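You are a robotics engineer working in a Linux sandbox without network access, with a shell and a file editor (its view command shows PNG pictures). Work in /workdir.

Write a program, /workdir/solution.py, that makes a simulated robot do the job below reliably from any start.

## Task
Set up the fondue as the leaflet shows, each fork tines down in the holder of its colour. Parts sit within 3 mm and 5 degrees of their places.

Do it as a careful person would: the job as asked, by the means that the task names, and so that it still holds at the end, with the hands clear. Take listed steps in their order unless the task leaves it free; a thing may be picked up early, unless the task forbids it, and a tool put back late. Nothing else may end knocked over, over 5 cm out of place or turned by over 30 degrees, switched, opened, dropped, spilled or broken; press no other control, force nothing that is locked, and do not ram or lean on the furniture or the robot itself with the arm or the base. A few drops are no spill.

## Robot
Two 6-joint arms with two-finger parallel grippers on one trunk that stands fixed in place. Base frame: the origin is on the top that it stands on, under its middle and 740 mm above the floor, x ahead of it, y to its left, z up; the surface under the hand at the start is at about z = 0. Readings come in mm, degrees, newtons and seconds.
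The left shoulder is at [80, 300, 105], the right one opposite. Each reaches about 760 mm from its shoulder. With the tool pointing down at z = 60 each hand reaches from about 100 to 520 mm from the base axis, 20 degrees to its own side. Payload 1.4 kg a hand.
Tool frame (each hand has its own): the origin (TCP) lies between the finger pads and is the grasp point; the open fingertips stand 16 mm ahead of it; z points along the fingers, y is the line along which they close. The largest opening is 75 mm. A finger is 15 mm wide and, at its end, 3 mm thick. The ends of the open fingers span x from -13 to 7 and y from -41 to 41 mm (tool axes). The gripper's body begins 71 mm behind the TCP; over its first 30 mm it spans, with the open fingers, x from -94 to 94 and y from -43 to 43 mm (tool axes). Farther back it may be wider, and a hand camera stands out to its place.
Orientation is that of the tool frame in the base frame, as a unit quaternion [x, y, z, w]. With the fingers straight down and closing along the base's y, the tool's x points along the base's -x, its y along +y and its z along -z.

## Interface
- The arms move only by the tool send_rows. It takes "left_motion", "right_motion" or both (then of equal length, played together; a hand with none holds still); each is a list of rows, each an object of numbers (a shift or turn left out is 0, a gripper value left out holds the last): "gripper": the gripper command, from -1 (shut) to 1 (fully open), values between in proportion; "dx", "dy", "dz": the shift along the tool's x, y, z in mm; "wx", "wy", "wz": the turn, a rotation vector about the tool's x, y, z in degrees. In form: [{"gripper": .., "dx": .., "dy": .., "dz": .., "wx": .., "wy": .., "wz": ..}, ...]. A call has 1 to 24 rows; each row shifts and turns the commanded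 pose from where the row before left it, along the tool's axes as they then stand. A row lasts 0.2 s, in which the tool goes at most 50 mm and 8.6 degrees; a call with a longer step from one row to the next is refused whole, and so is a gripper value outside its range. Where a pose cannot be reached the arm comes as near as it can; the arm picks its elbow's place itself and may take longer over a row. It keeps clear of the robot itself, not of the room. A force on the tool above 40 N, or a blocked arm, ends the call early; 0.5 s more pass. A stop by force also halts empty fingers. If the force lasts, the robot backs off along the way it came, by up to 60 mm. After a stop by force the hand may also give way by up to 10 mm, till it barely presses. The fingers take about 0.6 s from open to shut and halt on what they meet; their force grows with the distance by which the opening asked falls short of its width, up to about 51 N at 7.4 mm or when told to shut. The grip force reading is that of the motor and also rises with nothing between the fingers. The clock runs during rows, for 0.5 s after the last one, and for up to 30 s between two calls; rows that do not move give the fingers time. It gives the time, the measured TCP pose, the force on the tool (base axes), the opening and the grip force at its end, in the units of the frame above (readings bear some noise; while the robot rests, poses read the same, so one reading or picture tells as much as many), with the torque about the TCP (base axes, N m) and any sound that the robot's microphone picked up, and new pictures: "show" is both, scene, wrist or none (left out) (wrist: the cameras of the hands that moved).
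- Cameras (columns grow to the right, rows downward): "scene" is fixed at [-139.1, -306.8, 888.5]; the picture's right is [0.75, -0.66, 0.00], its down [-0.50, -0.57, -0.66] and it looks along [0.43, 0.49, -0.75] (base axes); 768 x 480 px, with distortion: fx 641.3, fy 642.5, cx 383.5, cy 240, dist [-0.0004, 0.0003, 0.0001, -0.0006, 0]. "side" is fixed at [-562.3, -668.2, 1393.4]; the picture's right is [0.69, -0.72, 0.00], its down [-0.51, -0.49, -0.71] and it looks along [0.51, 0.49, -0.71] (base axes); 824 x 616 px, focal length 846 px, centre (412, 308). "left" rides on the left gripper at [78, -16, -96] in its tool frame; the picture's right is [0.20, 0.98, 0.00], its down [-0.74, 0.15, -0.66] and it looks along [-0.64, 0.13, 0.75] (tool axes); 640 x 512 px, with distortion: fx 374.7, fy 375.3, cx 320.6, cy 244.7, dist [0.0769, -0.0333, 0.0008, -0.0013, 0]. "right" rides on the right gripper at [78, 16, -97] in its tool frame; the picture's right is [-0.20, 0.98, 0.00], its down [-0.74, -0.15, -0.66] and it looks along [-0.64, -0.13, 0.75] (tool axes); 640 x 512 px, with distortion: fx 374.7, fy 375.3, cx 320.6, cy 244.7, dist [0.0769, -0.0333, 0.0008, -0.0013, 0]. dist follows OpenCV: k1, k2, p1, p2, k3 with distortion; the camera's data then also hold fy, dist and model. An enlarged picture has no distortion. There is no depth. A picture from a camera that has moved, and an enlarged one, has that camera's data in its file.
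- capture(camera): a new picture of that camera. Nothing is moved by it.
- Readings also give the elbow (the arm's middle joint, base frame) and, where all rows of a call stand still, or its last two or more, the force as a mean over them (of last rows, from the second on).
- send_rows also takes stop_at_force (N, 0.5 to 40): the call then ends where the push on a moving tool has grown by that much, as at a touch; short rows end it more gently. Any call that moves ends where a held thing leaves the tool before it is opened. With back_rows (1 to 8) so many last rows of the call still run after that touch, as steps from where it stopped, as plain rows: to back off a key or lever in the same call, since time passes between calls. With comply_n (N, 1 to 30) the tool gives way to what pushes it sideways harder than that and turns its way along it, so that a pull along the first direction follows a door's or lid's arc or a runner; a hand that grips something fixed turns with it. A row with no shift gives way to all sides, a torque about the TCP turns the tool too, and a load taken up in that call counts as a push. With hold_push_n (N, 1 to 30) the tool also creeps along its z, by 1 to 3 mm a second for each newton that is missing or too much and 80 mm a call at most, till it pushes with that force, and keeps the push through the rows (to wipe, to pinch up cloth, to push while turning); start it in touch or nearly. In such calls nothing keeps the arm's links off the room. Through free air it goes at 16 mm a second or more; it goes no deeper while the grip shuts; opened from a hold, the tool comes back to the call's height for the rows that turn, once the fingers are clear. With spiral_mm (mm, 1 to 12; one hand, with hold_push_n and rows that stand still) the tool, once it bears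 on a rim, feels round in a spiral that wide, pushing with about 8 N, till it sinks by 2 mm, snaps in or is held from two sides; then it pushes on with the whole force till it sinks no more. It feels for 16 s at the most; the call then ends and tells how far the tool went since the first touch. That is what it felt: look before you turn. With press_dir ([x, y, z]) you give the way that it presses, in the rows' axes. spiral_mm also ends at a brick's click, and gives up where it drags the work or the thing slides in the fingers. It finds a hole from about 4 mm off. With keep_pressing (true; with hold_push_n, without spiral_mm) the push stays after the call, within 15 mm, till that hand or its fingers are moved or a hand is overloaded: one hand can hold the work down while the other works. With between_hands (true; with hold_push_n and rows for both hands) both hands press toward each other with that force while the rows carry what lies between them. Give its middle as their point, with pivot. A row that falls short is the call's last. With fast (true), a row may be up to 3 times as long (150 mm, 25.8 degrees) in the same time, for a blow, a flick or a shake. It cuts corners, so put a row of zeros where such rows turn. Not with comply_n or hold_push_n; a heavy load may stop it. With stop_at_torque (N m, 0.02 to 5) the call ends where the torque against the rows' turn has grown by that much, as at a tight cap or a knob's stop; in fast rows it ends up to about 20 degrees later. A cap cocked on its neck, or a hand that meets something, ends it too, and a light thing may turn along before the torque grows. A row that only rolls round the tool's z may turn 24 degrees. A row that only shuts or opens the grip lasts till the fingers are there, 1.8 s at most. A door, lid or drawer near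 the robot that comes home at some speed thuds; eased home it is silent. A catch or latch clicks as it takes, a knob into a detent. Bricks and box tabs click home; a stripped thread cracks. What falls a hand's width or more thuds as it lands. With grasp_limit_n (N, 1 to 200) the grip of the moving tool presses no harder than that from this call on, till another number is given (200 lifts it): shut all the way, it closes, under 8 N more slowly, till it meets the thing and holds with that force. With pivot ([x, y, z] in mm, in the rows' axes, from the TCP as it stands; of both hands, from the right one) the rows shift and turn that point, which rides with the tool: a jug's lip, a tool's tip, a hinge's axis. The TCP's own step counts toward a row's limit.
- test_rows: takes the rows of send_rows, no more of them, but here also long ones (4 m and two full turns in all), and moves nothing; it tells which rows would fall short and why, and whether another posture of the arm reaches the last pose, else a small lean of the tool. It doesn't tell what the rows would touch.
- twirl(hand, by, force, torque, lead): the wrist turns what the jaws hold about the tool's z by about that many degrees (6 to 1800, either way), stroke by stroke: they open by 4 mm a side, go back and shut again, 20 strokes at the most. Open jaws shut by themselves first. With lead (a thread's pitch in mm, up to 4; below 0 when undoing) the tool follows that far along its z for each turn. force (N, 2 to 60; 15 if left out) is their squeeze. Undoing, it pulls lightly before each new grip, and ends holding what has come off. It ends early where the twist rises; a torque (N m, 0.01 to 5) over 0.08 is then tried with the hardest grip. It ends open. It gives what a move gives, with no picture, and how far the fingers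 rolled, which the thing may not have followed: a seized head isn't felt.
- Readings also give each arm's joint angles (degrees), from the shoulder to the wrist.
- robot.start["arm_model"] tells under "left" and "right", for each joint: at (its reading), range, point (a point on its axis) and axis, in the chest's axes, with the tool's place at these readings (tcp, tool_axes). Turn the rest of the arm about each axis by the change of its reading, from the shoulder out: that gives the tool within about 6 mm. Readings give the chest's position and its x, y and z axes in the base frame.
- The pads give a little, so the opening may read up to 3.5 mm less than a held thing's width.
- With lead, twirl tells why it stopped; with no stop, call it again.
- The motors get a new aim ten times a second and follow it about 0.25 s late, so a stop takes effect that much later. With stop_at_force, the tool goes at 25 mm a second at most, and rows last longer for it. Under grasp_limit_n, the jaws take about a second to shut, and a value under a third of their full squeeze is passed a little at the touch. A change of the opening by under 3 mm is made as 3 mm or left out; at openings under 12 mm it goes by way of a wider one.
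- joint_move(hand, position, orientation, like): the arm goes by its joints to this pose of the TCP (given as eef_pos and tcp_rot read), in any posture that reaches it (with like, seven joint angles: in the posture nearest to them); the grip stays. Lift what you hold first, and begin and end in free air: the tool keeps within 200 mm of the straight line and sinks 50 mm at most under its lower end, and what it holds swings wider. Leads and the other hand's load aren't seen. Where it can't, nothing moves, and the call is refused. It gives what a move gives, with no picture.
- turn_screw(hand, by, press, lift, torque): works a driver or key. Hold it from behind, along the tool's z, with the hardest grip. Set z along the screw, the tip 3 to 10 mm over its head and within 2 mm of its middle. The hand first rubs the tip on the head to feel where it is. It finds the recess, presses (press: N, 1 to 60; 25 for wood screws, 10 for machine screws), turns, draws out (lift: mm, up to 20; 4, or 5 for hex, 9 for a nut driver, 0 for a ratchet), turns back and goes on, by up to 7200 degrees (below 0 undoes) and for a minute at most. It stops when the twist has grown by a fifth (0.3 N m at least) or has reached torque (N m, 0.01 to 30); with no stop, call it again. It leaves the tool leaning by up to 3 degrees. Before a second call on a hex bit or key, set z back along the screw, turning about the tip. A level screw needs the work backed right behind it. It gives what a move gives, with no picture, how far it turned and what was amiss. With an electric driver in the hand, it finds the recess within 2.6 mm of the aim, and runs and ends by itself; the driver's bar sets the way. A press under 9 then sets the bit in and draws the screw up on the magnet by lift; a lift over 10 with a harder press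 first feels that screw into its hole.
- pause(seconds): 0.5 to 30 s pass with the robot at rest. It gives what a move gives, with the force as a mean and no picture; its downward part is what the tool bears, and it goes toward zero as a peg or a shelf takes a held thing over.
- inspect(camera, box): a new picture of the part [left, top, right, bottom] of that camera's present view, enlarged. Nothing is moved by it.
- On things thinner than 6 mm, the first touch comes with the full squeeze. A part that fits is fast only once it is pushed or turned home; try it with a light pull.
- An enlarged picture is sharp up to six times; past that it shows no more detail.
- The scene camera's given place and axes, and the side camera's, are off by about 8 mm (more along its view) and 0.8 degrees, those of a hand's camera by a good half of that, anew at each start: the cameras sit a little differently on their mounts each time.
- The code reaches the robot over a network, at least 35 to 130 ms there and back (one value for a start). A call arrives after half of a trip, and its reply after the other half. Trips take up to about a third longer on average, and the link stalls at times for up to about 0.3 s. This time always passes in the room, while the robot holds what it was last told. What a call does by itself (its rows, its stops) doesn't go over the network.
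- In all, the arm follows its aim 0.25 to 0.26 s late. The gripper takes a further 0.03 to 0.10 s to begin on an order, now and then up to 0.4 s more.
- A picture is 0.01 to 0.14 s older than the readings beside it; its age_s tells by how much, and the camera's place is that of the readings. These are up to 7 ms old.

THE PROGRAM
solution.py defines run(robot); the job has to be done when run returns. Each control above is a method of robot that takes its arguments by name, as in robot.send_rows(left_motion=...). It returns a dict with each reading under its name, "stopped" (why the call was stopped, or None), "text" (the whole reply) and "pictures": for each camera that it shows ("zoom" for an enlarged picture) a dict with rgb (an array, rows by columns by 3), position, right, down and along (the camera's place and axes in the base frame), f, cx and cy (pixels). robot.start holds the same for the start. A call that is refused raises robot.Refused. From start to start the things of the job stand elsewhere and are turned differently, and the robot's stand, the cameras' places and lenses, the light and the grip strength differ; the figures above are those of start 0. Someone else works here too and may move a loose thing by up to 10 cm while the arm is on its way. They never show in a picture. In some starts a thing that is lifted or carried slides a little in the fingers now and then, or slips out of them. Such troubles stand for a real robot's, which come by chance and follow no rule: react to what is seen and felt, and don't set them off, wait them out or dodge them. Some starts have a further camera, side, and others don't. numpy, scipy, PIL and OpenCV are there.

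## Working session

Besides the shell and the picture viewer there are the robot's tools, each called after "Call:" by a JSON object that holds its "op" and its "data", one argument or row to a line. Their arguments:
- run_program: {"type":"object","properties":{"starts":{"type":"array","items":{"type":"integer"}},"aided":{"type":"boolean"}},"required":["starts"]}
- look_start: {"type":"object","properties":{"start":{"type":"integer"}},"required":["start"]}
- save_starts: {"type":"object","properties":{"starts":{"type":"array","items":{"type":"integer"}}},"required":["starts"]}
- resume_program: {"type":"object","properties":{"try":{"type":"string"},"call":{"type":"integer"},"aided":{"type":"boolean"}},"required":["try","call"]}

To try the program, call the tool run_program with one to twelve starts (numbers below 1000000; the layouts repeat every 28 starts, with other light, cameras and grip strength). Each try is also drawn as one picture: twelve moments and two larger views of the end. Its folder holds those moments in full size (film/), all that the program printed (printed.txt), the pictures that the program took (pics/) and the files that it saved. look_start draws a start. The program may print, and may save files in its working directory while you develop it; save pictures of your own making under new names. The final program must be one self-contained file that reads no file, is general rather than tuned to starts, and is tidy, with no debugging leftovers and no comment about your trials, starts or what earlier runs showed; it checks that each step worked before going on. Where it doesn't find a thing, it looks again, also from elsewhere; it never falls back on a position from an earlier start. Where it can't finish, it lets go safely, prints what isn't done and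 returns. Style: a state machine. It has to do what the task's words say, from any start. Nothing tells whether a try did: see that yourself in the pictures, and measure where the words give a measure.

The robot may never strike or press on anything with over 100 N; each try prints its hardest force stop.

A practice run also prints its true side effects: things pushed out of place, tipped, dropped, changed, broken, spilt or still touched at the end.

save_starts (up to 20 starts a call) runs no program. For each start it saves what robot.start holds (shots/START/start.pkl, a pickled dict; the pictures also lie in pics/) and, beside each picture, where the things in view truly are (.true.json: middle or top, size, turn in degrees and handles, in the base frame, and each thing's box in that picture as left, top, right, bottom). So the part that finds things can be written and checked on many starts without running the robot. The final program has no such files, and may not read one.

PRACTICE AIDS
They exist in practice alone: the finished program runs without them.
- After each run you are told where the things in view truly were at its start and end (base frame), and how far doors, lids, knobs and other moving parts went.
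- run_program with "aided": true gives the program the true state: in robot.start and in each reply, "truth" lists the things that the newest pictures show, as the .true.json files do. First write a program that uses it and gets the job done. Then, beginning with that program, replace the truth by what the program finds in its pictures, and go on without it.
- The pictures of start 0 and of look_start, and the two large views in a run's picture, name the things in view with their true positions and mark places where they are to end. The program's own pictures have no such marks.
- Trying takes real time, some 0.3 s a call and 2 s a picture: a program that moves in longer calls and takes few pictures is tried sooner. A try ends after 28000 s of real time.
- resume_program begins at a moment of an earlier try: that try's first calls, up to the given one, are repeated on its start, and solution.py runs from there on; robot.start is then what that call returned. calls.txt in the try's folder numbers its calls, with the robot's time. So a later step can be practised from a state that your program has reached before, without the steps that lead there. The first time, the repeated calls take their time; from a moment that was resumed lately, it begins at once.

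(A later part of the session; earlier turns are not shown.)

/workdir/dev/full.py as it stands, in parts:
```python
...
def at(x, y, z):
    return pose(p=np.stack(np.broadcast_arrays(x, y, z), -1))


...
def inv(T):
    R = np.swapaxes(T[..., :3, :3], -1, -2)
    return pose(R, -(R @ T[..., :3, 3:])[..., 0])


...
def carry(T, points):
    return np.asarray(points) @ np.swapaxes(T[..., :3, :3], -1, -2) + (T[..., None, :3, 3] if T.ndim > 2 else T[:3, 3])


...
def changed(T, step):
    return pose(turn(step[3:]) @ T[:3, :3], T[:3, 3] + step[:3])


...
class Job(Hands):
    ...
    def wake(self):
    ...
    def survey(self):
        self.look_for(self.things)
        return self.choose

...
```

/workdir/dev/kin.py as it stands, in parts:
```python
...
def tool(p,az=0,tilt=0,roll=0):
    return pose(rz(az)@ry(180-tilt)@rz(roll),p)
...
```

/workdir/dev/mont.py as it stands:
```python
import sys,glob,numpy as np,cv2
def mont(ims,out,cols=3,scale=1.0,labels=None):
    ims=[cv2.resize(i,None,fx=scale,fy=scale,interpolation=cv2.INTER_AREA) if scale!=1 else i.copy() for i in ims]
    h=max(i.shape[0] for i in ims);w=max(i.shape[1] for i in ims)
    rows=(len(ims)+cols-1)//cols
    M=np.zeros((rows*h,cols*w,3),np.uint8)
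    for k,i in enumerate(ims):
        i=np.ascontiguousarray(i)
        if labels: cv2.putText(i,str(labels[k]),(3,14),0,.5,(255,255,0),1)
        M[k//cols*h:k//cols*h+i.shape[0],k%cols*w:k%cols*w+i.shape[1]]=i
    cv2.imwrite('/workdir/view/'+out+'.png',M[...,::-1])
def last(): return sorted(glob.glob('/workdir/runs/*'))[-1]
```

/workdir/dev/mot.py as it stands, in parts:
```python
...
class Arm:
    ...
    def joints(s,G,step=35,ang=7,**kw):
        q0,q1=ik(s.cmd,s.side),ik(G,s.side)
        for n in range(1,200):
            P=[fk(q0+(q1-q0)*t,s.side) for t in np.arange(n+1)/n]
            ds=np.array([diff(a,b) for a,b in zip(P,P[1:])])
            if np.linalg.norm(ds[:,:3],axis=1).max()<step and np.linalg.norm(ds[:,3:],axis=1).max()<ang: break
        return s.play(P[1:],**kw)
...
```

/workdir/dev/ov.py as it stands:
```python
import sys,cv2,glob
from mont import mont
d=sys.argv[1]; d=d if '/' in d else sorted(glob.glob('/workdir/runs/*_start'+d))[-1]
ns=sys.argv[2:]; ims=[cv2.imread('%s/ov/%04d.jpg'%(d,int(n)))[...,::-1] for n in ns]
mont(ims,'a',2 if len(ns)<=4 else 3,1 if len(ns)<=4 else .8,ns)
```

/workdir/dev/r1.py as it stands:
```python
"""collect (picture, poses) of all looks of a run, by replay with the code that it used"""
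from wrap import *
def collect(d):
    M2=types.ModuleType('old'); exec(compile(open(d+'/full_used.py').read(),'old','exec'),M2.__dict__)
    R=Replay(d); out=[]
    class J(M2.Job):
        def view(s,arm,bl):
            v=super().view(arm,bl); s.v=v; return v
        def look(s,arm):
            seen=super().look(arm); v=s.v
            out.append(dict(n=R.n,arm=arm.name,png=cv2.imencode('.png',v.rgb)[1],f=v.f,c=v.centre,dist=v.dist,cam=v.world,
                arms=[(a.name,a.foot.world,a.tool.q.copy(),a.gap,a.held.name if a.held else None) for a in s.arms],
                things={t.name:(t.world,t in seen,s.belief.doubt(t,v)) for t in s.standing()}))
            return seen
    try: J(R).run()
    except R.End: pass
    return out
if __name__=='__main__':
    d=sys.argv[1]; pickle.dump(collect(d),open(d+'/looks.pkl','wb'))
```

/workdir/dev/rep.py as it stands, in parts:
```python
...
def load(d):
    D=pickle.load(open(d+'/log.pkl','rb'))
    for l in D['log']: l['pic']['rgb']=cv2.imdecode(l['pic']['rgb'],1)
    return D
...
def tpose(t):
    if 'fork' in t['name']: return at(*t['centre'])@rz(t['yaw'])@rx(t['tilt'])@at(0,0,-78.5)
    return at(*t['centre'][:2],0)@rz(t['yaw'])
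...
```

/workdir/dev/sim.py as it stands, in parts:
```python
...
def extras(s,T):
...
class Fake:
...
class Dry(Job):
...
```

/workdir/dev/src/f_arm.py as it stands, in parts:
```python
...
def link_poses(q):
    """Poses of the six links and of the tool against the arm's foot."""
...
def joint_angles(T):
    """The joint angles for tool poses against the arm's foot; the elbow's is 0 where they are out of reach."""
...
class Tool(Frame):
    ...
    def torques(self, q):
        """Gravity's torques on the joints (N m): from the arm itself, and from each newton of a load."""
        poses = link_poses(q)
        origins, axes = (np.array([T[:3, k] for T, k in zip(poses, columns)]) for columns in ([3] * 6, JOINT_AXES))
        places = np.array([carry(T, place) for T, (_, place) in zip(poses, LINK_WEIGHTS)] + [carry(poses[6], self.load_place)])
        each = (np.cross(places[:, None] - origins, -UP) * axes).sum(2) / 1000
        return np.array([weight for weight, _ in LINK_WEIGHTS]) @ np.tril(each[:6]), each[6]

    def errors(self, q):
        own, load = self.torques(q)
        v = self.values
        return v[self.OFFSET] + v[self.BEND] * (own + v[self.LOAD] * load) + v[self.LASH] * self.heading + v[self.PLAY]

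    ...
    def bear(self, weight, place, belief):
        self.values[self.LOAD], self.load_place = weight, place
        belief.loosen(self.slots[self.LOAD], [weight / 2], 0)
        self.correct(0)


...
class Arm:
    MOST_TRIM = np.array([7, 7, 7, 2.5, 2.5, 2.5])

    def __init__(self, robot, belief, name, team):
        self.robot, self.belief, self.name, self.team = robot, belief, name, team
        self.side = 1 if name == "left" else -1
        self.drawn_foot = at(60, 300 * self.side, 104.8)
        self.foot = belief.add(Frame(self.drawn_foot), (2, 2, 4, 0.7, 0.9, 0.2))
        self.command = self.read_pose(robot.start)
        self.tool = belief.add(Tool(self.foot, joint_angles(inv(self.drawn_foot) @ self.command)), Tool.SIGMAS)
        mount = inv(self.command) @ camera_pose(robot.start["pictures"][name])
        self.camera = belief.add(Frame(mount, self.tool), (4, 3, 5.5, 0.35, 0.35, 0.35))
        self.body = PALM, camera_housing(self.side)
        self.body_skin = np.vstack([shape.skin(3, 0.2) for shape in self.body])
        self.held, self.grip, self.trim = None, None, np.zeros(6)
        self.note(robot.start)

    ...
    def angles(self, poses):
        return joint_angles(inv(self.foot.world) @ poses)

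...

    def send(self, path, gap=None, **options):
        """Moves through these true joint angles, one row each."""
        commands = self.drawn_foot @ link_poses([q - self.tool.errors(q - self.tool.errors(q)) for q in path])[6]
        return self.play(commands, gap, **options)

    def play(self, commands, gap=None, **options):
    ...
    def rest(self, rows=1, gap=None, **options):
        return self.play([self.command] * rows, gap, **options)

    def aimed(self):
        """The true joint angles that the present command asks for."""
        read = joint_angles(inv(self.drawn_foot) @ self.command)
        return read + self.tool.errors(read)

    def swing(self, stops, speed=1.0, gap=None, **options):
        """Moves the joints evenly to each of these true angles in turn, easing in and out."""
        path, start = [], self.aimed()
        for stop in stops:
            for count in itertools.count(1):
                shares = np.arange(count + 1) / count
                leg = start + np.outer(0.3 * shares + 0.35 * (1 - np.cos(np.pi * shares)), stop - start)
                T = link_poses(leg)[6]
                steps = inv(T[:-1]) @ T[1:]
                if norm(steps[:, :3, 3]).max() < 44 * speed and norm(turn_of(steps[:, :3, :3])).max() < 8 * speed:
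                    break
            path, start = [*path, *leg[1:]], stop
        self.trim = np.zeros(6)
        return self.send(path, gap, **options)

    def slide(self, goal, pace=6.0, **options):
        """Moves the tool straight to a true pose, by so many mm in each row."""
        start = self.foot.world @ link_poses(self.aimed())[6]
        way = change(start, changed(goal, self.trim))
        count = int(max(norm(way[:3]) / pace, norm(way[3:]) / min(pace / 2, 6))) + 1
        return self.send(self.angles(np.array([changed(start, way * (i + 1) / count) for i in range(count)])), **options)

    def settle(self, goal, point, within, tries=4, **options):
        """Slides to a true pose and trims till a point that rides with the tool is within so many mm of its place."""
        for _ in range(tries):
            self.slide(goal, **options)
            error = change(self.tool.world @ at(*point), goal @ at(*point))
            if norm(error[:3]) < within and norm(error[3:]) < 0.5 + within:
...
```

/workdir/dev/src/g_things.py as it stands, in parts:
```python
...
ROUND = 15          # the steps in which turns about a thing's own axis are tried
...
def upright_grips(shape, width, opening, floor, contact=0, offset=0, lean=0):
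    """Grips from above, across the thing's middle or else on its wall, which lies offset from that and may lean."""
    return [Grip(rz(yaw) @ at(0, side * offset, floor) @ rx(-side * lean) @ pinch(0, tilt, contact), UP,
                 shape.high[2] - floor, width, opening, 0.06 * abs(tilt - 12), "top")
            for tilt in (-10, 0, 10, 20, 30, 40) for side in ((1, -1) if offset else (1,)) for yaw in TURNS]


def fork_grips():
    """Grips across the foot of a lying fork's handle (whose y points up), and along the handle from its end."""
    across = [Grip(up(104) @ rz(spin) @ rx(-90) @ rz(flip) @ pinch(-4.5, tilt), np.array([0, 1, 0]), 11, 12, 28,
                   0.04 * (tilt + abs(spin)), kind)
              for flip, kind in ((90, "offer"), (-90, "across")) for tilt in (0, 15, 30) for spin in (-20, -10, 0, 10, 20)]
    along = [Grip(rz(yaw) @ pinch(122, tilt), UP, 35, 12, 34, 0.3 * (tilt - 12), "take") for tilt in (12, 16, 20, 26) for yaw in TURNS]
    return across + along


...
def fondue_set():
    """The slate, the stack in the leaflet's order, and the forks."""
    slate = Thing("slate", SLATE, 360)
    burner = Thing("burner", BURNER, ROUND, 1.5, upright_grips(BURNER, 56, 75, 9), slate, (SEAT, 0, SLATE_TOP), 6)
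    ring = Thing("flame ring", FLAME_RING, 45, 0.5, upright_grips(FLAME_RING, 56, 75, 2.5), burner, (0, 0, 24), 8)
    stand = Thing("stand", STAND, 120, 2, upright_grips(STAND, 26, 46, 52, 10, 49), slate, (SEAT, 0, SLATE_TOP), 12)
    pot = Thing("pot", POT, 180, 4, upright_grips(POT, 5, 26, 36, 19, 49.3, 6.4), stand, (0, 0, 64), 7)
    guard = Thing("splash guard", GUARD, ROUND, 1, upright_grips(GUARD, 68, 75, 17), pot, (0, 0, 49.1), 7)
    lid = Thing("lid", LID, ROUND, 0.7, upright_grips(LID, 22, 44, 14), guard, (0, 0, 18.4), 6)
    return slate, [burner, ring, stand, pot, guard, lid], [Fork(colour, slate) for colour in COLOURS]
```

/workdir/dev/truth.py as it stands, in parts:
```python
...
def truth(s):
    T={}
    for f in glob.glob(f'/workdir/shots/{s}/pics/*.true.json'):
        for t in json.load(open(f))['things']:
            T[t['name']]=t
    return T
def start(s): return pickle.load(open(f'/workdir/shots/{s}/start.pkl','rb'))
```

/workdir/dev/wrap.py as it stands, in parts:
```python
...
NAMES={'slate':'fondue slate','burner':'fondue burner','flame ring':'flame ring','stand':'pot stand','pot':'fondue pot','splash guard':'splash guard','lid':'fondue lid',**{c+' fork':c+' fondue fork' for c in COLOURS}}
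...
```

```bash
cd /workdir/dev
python - <<'EOF'
p='src/f_arm.py'; s=open(p).read()
s=s.replace('''    MOST_TRIM = np.array([7, 7, 7, 2.5, 2.5, 2.5])
''','''    GIVE = np.array([0, 0.28, 0.28, 7, 7, 7])           # degrees by which the motors give way for each N m of a load
    STICK = np.array([0.5, 0.5, 0.7, 1.1, 1.1, 1.1])    # degrees by which friction may hold the joints off their command
    MOST_TRIM = np.array([10, 10, 10, 3, 3, 3])
''')
s=s.replace("self.held, self.grip, self.trim = None, None, np.zeros(6)","self.held, self.grip, self.weight, self.trim = None, None, 0.0, np.zeros(6)")
s=s.replace('''    def send(self, path, gap=None, **options):
        """Moves through these true joint angles, one row each."""
        commands = self.drawn_foot @ link_poses([q - self.tool.errors(q - self.tool.errors(q)) for q in path])[6]
        return self.play(commands, gap, **options)
''','''    def bear(self, thing):
        """Reckons from now on with the weight of this thing in the hand, or with none."""
        self.weight = thing.weight if thing else 0.0
        self.tool.bear(self.weight, carry(thing.T, thing.shape.middle) if thing else np.zeros(3), self.belief)

    def sag(self, read):
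        return self.GIVE * self.weight * self.tool.torques(read)[1]

    def commanded(self):
        return joint_angles(inv(self.drawn_foot) @ self.command)

    def rebase(self):
        """The robot may shift its command unasked; in free air it can't lie far from where the arm has come to rest."""
        lag = self.tool.read - self.sag(self.tool.read) - self.commanded()
        self.command = self.drawn_foot @ link_poses(self.commanded() + lag - lag.clip(-self.STICK, self.STICK))[6]

    def send(self, path, gap=None, **options):
        """Moves through these true joint angles, one row each."""
        reads = [q - self.tool.errors(q - self.tool.errors(q)) for q in path]
        return self.play(self.drawn_foot @ link_poses([read - self.sag(read) for read in reads])[6], gap, **options)
''')
s=s.replace('''        read = joint_angles(inv(self.drawn_foot) @ self.command)
        return read + self.tool.errors(read)
''','''        read = self.commanded() + self.sag(self.commanded())
        return read + self.tool.errors(read)
''')
s=s.replace('''        self.trim = np.zeros(6)
        return self.send(path, gap, **options)
''','''        self.trim = np.zeros(6)
        self.send(path, gap, **options)
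        self.rebase()
''')
s=s.replace('''        return self.send(self.angles(np.array([changed(start, way * (i + 1) / count) for i in range(count)])), **options)
''','''        self.send(self.angles(np.array([changed(start, way * (i + 1) / count) for i in range(count)])), **options)

    def draw_off(self, shift):
        """Moves the tool straight into free air."""
        self.slide(at(*shift) @ self.tool.world)
        self.rebase()
''')
open(p,'w').write(s)

p='src/g_things.py'; s=open(p).read()
s=s.replace("for tilt in (-10, 0, 10, 20, 30, 40) for side","for tilt in range(-10, 51, 10) for side")
s=s.replace('''                   0.04 * (tilt + abs(spin)), kind)
              for flip, kind in ((90, "offer"), (-90, "across")) for tilt in (0, 15, 30) for spin in (-20, -10, 0, 10, 20)]
''','''                   0.04 * (abs(tilt) + abs(spin)), "offer" if flip * (tilt - 10) < 0 else "across")
              for flip in (90, -90) for tilt in (-15, 0, 15, 30) for spin in (-20, -10, 0, 10, 20)]
''')
s=s.replace("(0, 0, 24), 8)","(0, 0, 23.3), 8)").replace("STAND, 120, 2,","STAND, 120, 2.8,").replace("GUARD, ROUND, 1,","GUARD, ROUND, 1.3,").replace("(0, 0, 18.4)","(0, 0, 18.6)")
open(p,'w').write(s)
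EOF
cat > pl.py <<'EOF'
from sim import *
def setup(s):
    T=truth(s)
    for o in (s+28,s-28):
        if 0<=o<40: T={**truth(o),**T}
    R=Fake(start(s)); J=Dry(R); R.job=J; R.X=extras(s,T); J.looks=0; J.story=[]; J.truth={t:tpose(T[NAMES[t.name]]) for t in J.things}
    J.wake(); J.survey(); return J
if __name__=='__main__':
    for s in range(28):
        T=truth(s)
        for o in (s+28,s-28):
            if 0<=o<40: T={**truth(o),**T}
        print(s,' '.join('%s %d,%d'%(k[:3],*T[v]['centre'][:2])+('/%d'%T[v]['yaw'] if k in('slate','blue fork') else '') for k,v in list(NAMES.items())[:8] if v in T))
EOF
python build.py; python pl.py
```

```text
0 sla 423,213/-94 bur 271,310 fla 287,451 sta 493,435 pot 602,-53 spl 508,-186 lid 287,-15 blu 449,-1/2
1 sla 359,401/-164 bur 289,599 fla 381,589 sta 537,627 pot 602,147 spl 533,16 lid 257,167 blu 448,199/0
2 sla 316,226/9 bur 348,506 fla 342,409 sta 531,418 pot 601,-62 spl 516,-191 lid 230,-63 blu 453,-18/-8
3 sla 447,227/-90 bur 289,264 fla 331,412 sta 461,460 pot 589,-56 spl 538,-191 lid 349,-189 blu 370,-9/5
4 sla 447,227/-90 bur 287,148 fla 253,329 sta 463,448 pot 602,-53 spl 504,-178 lid 309,-201 blu 403,-15/-9
5 sla 275,172/8 bur 181,321 fla 348,374 sta 476,387 pot 550,-105 spl 486,-239 lid 211,-93 blu 394,-71/-9
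6 sla 378,214/83 bur 400,384 fla 348,507 sta 537,427 pot 602,-53 spl 501,-188 lid 232,-66 blu 440,-11/-15
7 sla 354,184/-177 bur 349,333 fla 234,528 sta 475,412 pot 552,-53 spl 503,-184 lid 103,92 blu 393,-19/12
8 sla 286,222/-95 bur 271,393 fla 265,497 sta 477,428 pot 552,-53 spl 494,-185 lid 220,-120 blu 373,0/-11
9 sla 447,227/-90 bur 284,255 fla 316,362 sta 526,438 pot 602,-59 spl 536,-188 lid 236,-146 blu 438,13/-2
10 sla 497,477/-90 bur 350,655 fla 330,484 sta 561,676 pot 645,160 spl 466,76 lid 326,358 blu 479,240/-1
11 sla 350,200/-8 bur 328,392 fla 357,488 sta 479,401 pot 550,-61 spl 472,-188 lid 353,-186 blu 302,-2/31
12 sla 330,236/-107 bur 376,415 fla 265,453 sta 524,402 pot 585,-62 spl 532,-193 lid 304,-158 blu 424,1/7
13 sla 393,214/-89 bur 250,385 fla 211,501 sta 458,430 pot 552,-53 spl 483,-189 lid 307,-200 blu 340,-30/-3
14 sla 397,227/-90 bur 344,461 fla 228,183 sta 465,413 pot 552,-53 spl 532,-187 lid 301,-153 blu 387,11/3
15 sla 447,227/-90 bur 317,555 fla 337,377 sta 526,432 pot 602,-53 spl 475,-189 lid 226,-143 blu 421,-14/9
16 sla 447,227/-90 bur 284,159 fla 291,332 sta 482,440 pot 594,-58 spl 522,-188 lid 241,-158 blu 412,9/35
17 sla 421,215/-100 bur 264,414 fla 369,490 sta 527,432 pot 602,-53 spl 515,-182 lid 391,-141 blu 448,-1/0
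18 sla 340,247/81 bur 237,508 fla 355,420 sta 537,427 pot 591,-64 spl 522,-188 lid 312,-192 blu 351,-13/7
19 sla 397,227/-90 bur 233,520 fla 334,414 sta 487,427 pot 552,-53 spl 514,-185 lid 205,-18 blu 404,-1/-11
20 sla 397,227/-90 bur 303,392 fla 178,454 sta 468,441 pot 552,-53 spl 499,-183 lid 181,-22 blu 400,-21/8
21 sla 369,206/22 bur 295,386 fla 265,493 sta 502,428 pot 602,-53 spl 541,-186 lid 364,-163 blu 458,-11/6
22 sla 312,213/21 bur 294,384 fla 207,433 sta 488,432 pot 552,-53 spl 476,-184 lid 251,-137 blu 404,-6/5
23 sla 397,227/-90 bur 246,214 fla 279,525 sta 419,435 pot 552,-53 spl 343,-178 lid 133,7 blu 398,7/4
24 sla 380,204/91 bur 264,372 fla 309,470 sta 528,430 pot 602,-53 spl 529,-180 lid 225,-61 blu 442,-4/8
25 sla 387,184/0 bur 311,434 fla 279,325 sta 517,385 pot 602,-53 spl 443,-170 lid 281,-157 blu 461,5/4
26 sla 366,216/-17 bur 386,521 fla 396,413 sta 537,427 pot 598,-54 spl 504,-191 lid 240,-29 blu 453,-2/-4
27 sla 447,227/-90 bur 274,180 fla 256,310 sta 423,441 pot 602,-53 spl 502,-184 lid 240,-136 blu 382,-4/-5
```

```bash
cd /workdir/dev; python - <<'EOF'
import pickle
f=open('../runs/009_start0/rec.pkl','rb'); n=-1; last={}
while True:
    try: r=pickle.load(f)
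    except EOFError: break
    n+=1
    for t in r.get('truth') or []:
        if n>=435 and t['name'][:4] in('blue','yell') and n<530 or t['name']=='fondue pot' and 228<n<380:
            v=(t['centre'],t['yaw'],t['tilt'])
            if last.get(t['name'])!=v: print(n,t['name'][:10],v); last[t['name']]=v
    if n==574: print({k:v for k,v in r.items() if k not in('pictures','truth','call')})
EOF
python - <<'EOF'
import sys; sys.path.insert(0,'/workdir/dev')
import cv2,glob
from mont import mont
fs={int(f.split('/')[-1].split('_')[0]):f for f in glob.glob('/workdir/runs/009_start0/pics/*.png')}
print(sorted(fs.items())[-3:])
EOF
```

```text
229 fondue pot ([198.0, 172.0, 57.0], 18.0, 2)
231 fondue pot ([413.0, 241.0, 123.0], 83.0, 4)
232 fondue pot ([414.0, 242.0, 123.0], 83.0, 4)
233 fondue pot ([420.0, 241.0, 111.0], 84.0, 3)
234 fondue pot ([421.0, 240.0, 111.0], 84.0, 3)
235 fondue pot ([424.0, 239.0, 111.0], 84.0, 2)
236 fondue pot ([422.0, 237.0, 109.0], 84.0, 2)
237 fondue pot ([423.0, 237.0, 109.0], 84.0, 2)
241 fondue pot ([423.0, 236.0, 109.0], 84.0, 2)
244 fondue pot ([423.0, 236.0, 109.0], 84.0, 1)
246 fondue pot ([423.0, 236.0, 110.0], 84.0, 1)
251 fondue pot ([423.0, 236.0, 111.0], 84.0, 1)
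258 fondue pot ([424.0, 236.0, 107.0], 84.0, 1)
261 fondue pot ([426.0, 236.0, 106.0], 84.0, 0)
264 fondue pot ([427.0, 236.0, 106.0], 84.0, 0)
435 blue fondu ([360.0, 135.0, 151.0], 104.0, 2)
435 yellow fon ([377.0, -3.0, 15.0], 2.0, 87)
438 blue fondu ([360.0, 136.0, 145.0], 104.0, 2)
439 blue fondu ([360.0, 138.0, 147.0], 104.0, 2)
440 blue fondu ([360.0, 136.0, 145.0], 104.0, 2)
441 blue fondu ([361.0, 135.0, 145.0], 103.0, 1)
442 blue fondu ([360.0, 135.0, 133.0], 103.0, 1)
443 blue fondu ([360.0, 135.0, 128.0], 103.0, 1)
444 blue fondu ([359.0, 135.0, 109.0], 103.0, 1)
445 blue fondu ([360.0, 136.0, 107.0], 103.0, 1)
446 blue fondu ([360.0, 136.0, 105.0], 103.0, 1)
447 blue fondu ([361.0, 135.0, 97.0], 103.0, 0)
448 blue fondu ([361.0, 136.0, 95.0], 103.0, 0)
449 blue fondu ([361.0, 136.0, 95.0], 103.0, 1)
450 blue fondu ([361.0, 136.0, 94.0], 103.0, 1)
452 blue fondu ([356.0, 139.0, 93.0], 103.0, 4)
474 yellow fon ([378.0, -3.0, 15.0], 1.0, 87)
475 yellow fon ([380.0, -2.0, 47.0], 1.0, 87)
476 yellow fon ([379.0, -3.0, 47.0], 1.0, 87)
477 yellow fon ([372.0, 68.0, 157.0], -56.0, 72)
478 yellow fon ([383.0, 118.0, 167.0], -117.0, 23)
479 yellow fon ([396.0, 133.0, 165.0], -131.0, 3)
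483 yellow fon ([394.0, 131.0, 147.0], -132.0, 1)
484 yellow fon ([397.0, 132.0, 151.0], -132.0, 1)
485 yellow fon ([398.0, 133.0, 151.0], -132.0, 1)
487 yellow fon ([400.0, 133.0, 150.0], -132.0, 1)
489 yellow fon ([400.0, 132.0, 148.0], -132.0, 0)
490 yellow fon ([399.0, 132.0, 143.0], -132.0, 1)
491 yellow fon ([398.0, 132.0, 147.0], -132.0, 0)
492 yellow fon ([400.0, 133.0, 153.0], -132.0, 1)
495 yellow fon ([398.0, 132.0, 148.0], -132.0, 0)
496 yellow fon ([398.0, 132.0, 150.0], -132.0, 0)
497 yellow fon ([398.0, 133.0, 151.0], -132.0, 0)
498 yellow fon ([398.0, 133.0, 153.0], -132.0, 1)
501 yellow fon ([398.0, 132.0, 151.0], -132.0, 1)
502 yellow fon ([398.0, 132.0, 149.0], -132.0, 0)
503 yellow fon ([397.0, 132.0, 147.0], -132.0, 0)
504 yellow fon ([398.0, 132.0, 148.0], -132.0, 0)
505 yellow fon ([398.0, 132.0, 149.0], -132.0, 0)
507 yellow fon ([397.0, 132.0, 141.0], -132.0, 0)
508 yellow fon ([398.0, 132.0, 142.0], -132.0, 0)
509 yellow fon ([398.0, 133.0, 144.0], -132.0, 0)
510 yellow fon ([398.0, 132.0, 126.0], -132.0, 0)
511 yellow fon ([398.0, 132.0, 127.0], -132.0, 0)
512 yellow fon ([398.0, 132.0, 128.0], -132.0, 0)
513 yellow fon ([398.0, 132.0, 112.0], -132.0, 0)
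514 yellow fon ([398.0, 132.0, 110.0], -132.0, 0)
516 yellow fon ([398.0, 132.0, 95.0], -132.0, 0)
517 yellow fon ([398.0, 132.0, 93.0], -132.0, 0)
{'stopped': None, 'time_s': 807.8, 'left_eef_pos': [282.5, 340.3, 324.5], 'left_tcp_rot': [-0.075, 0.933, 0.075, 0.343], 'left_force': [0.2, -0.1, -0.4], 'left_torque': [-0.01, -0.04, 0.05], 'left_finger_gap': 9.2, 'left_gripper_force': 0.0, 'left_joint angles': [-4.7, -20.3, 0.0, 77.9, 81.8, 97.9, 1.5], 'left_elbow': [-11.1, 294.0, 352.9], 'right_eef_pos': [292.1, -334.4, 324.8], 'right_tcp_rot': [0.045, 0.914, -0.032, 0.401], 'right_force': [0.5, 1.7, 3.8], 'right_torque': [-0.05, -0.09, 0.0], 'right_finger_gap': 23.9, 'right_gripper_force': 0.0, 'right_joint angles': [-8.5, -25.4, 0.0, 84.8, 73.1, 89.2, -2.5], 'right_elbow': [-32.1, -286.1, 344.0], "right joints allow a turn about the tool's z of": [130.0, -120.0], 'chest position': [-0.0, 0.1, 104.8], 'chest axes': [[1.0, 0.0, 0.0], [0.0, 1.0, 0.0], [0.0, 0.0, 1.0]]}
[(611, '/workdir/runs/009_start0/pics/611_right.png'), (616, '/workdir/runs/009_start0/pics/616_right.png'), (620, '/workdir/runs/009_start0/pics/620_right.png')]
```

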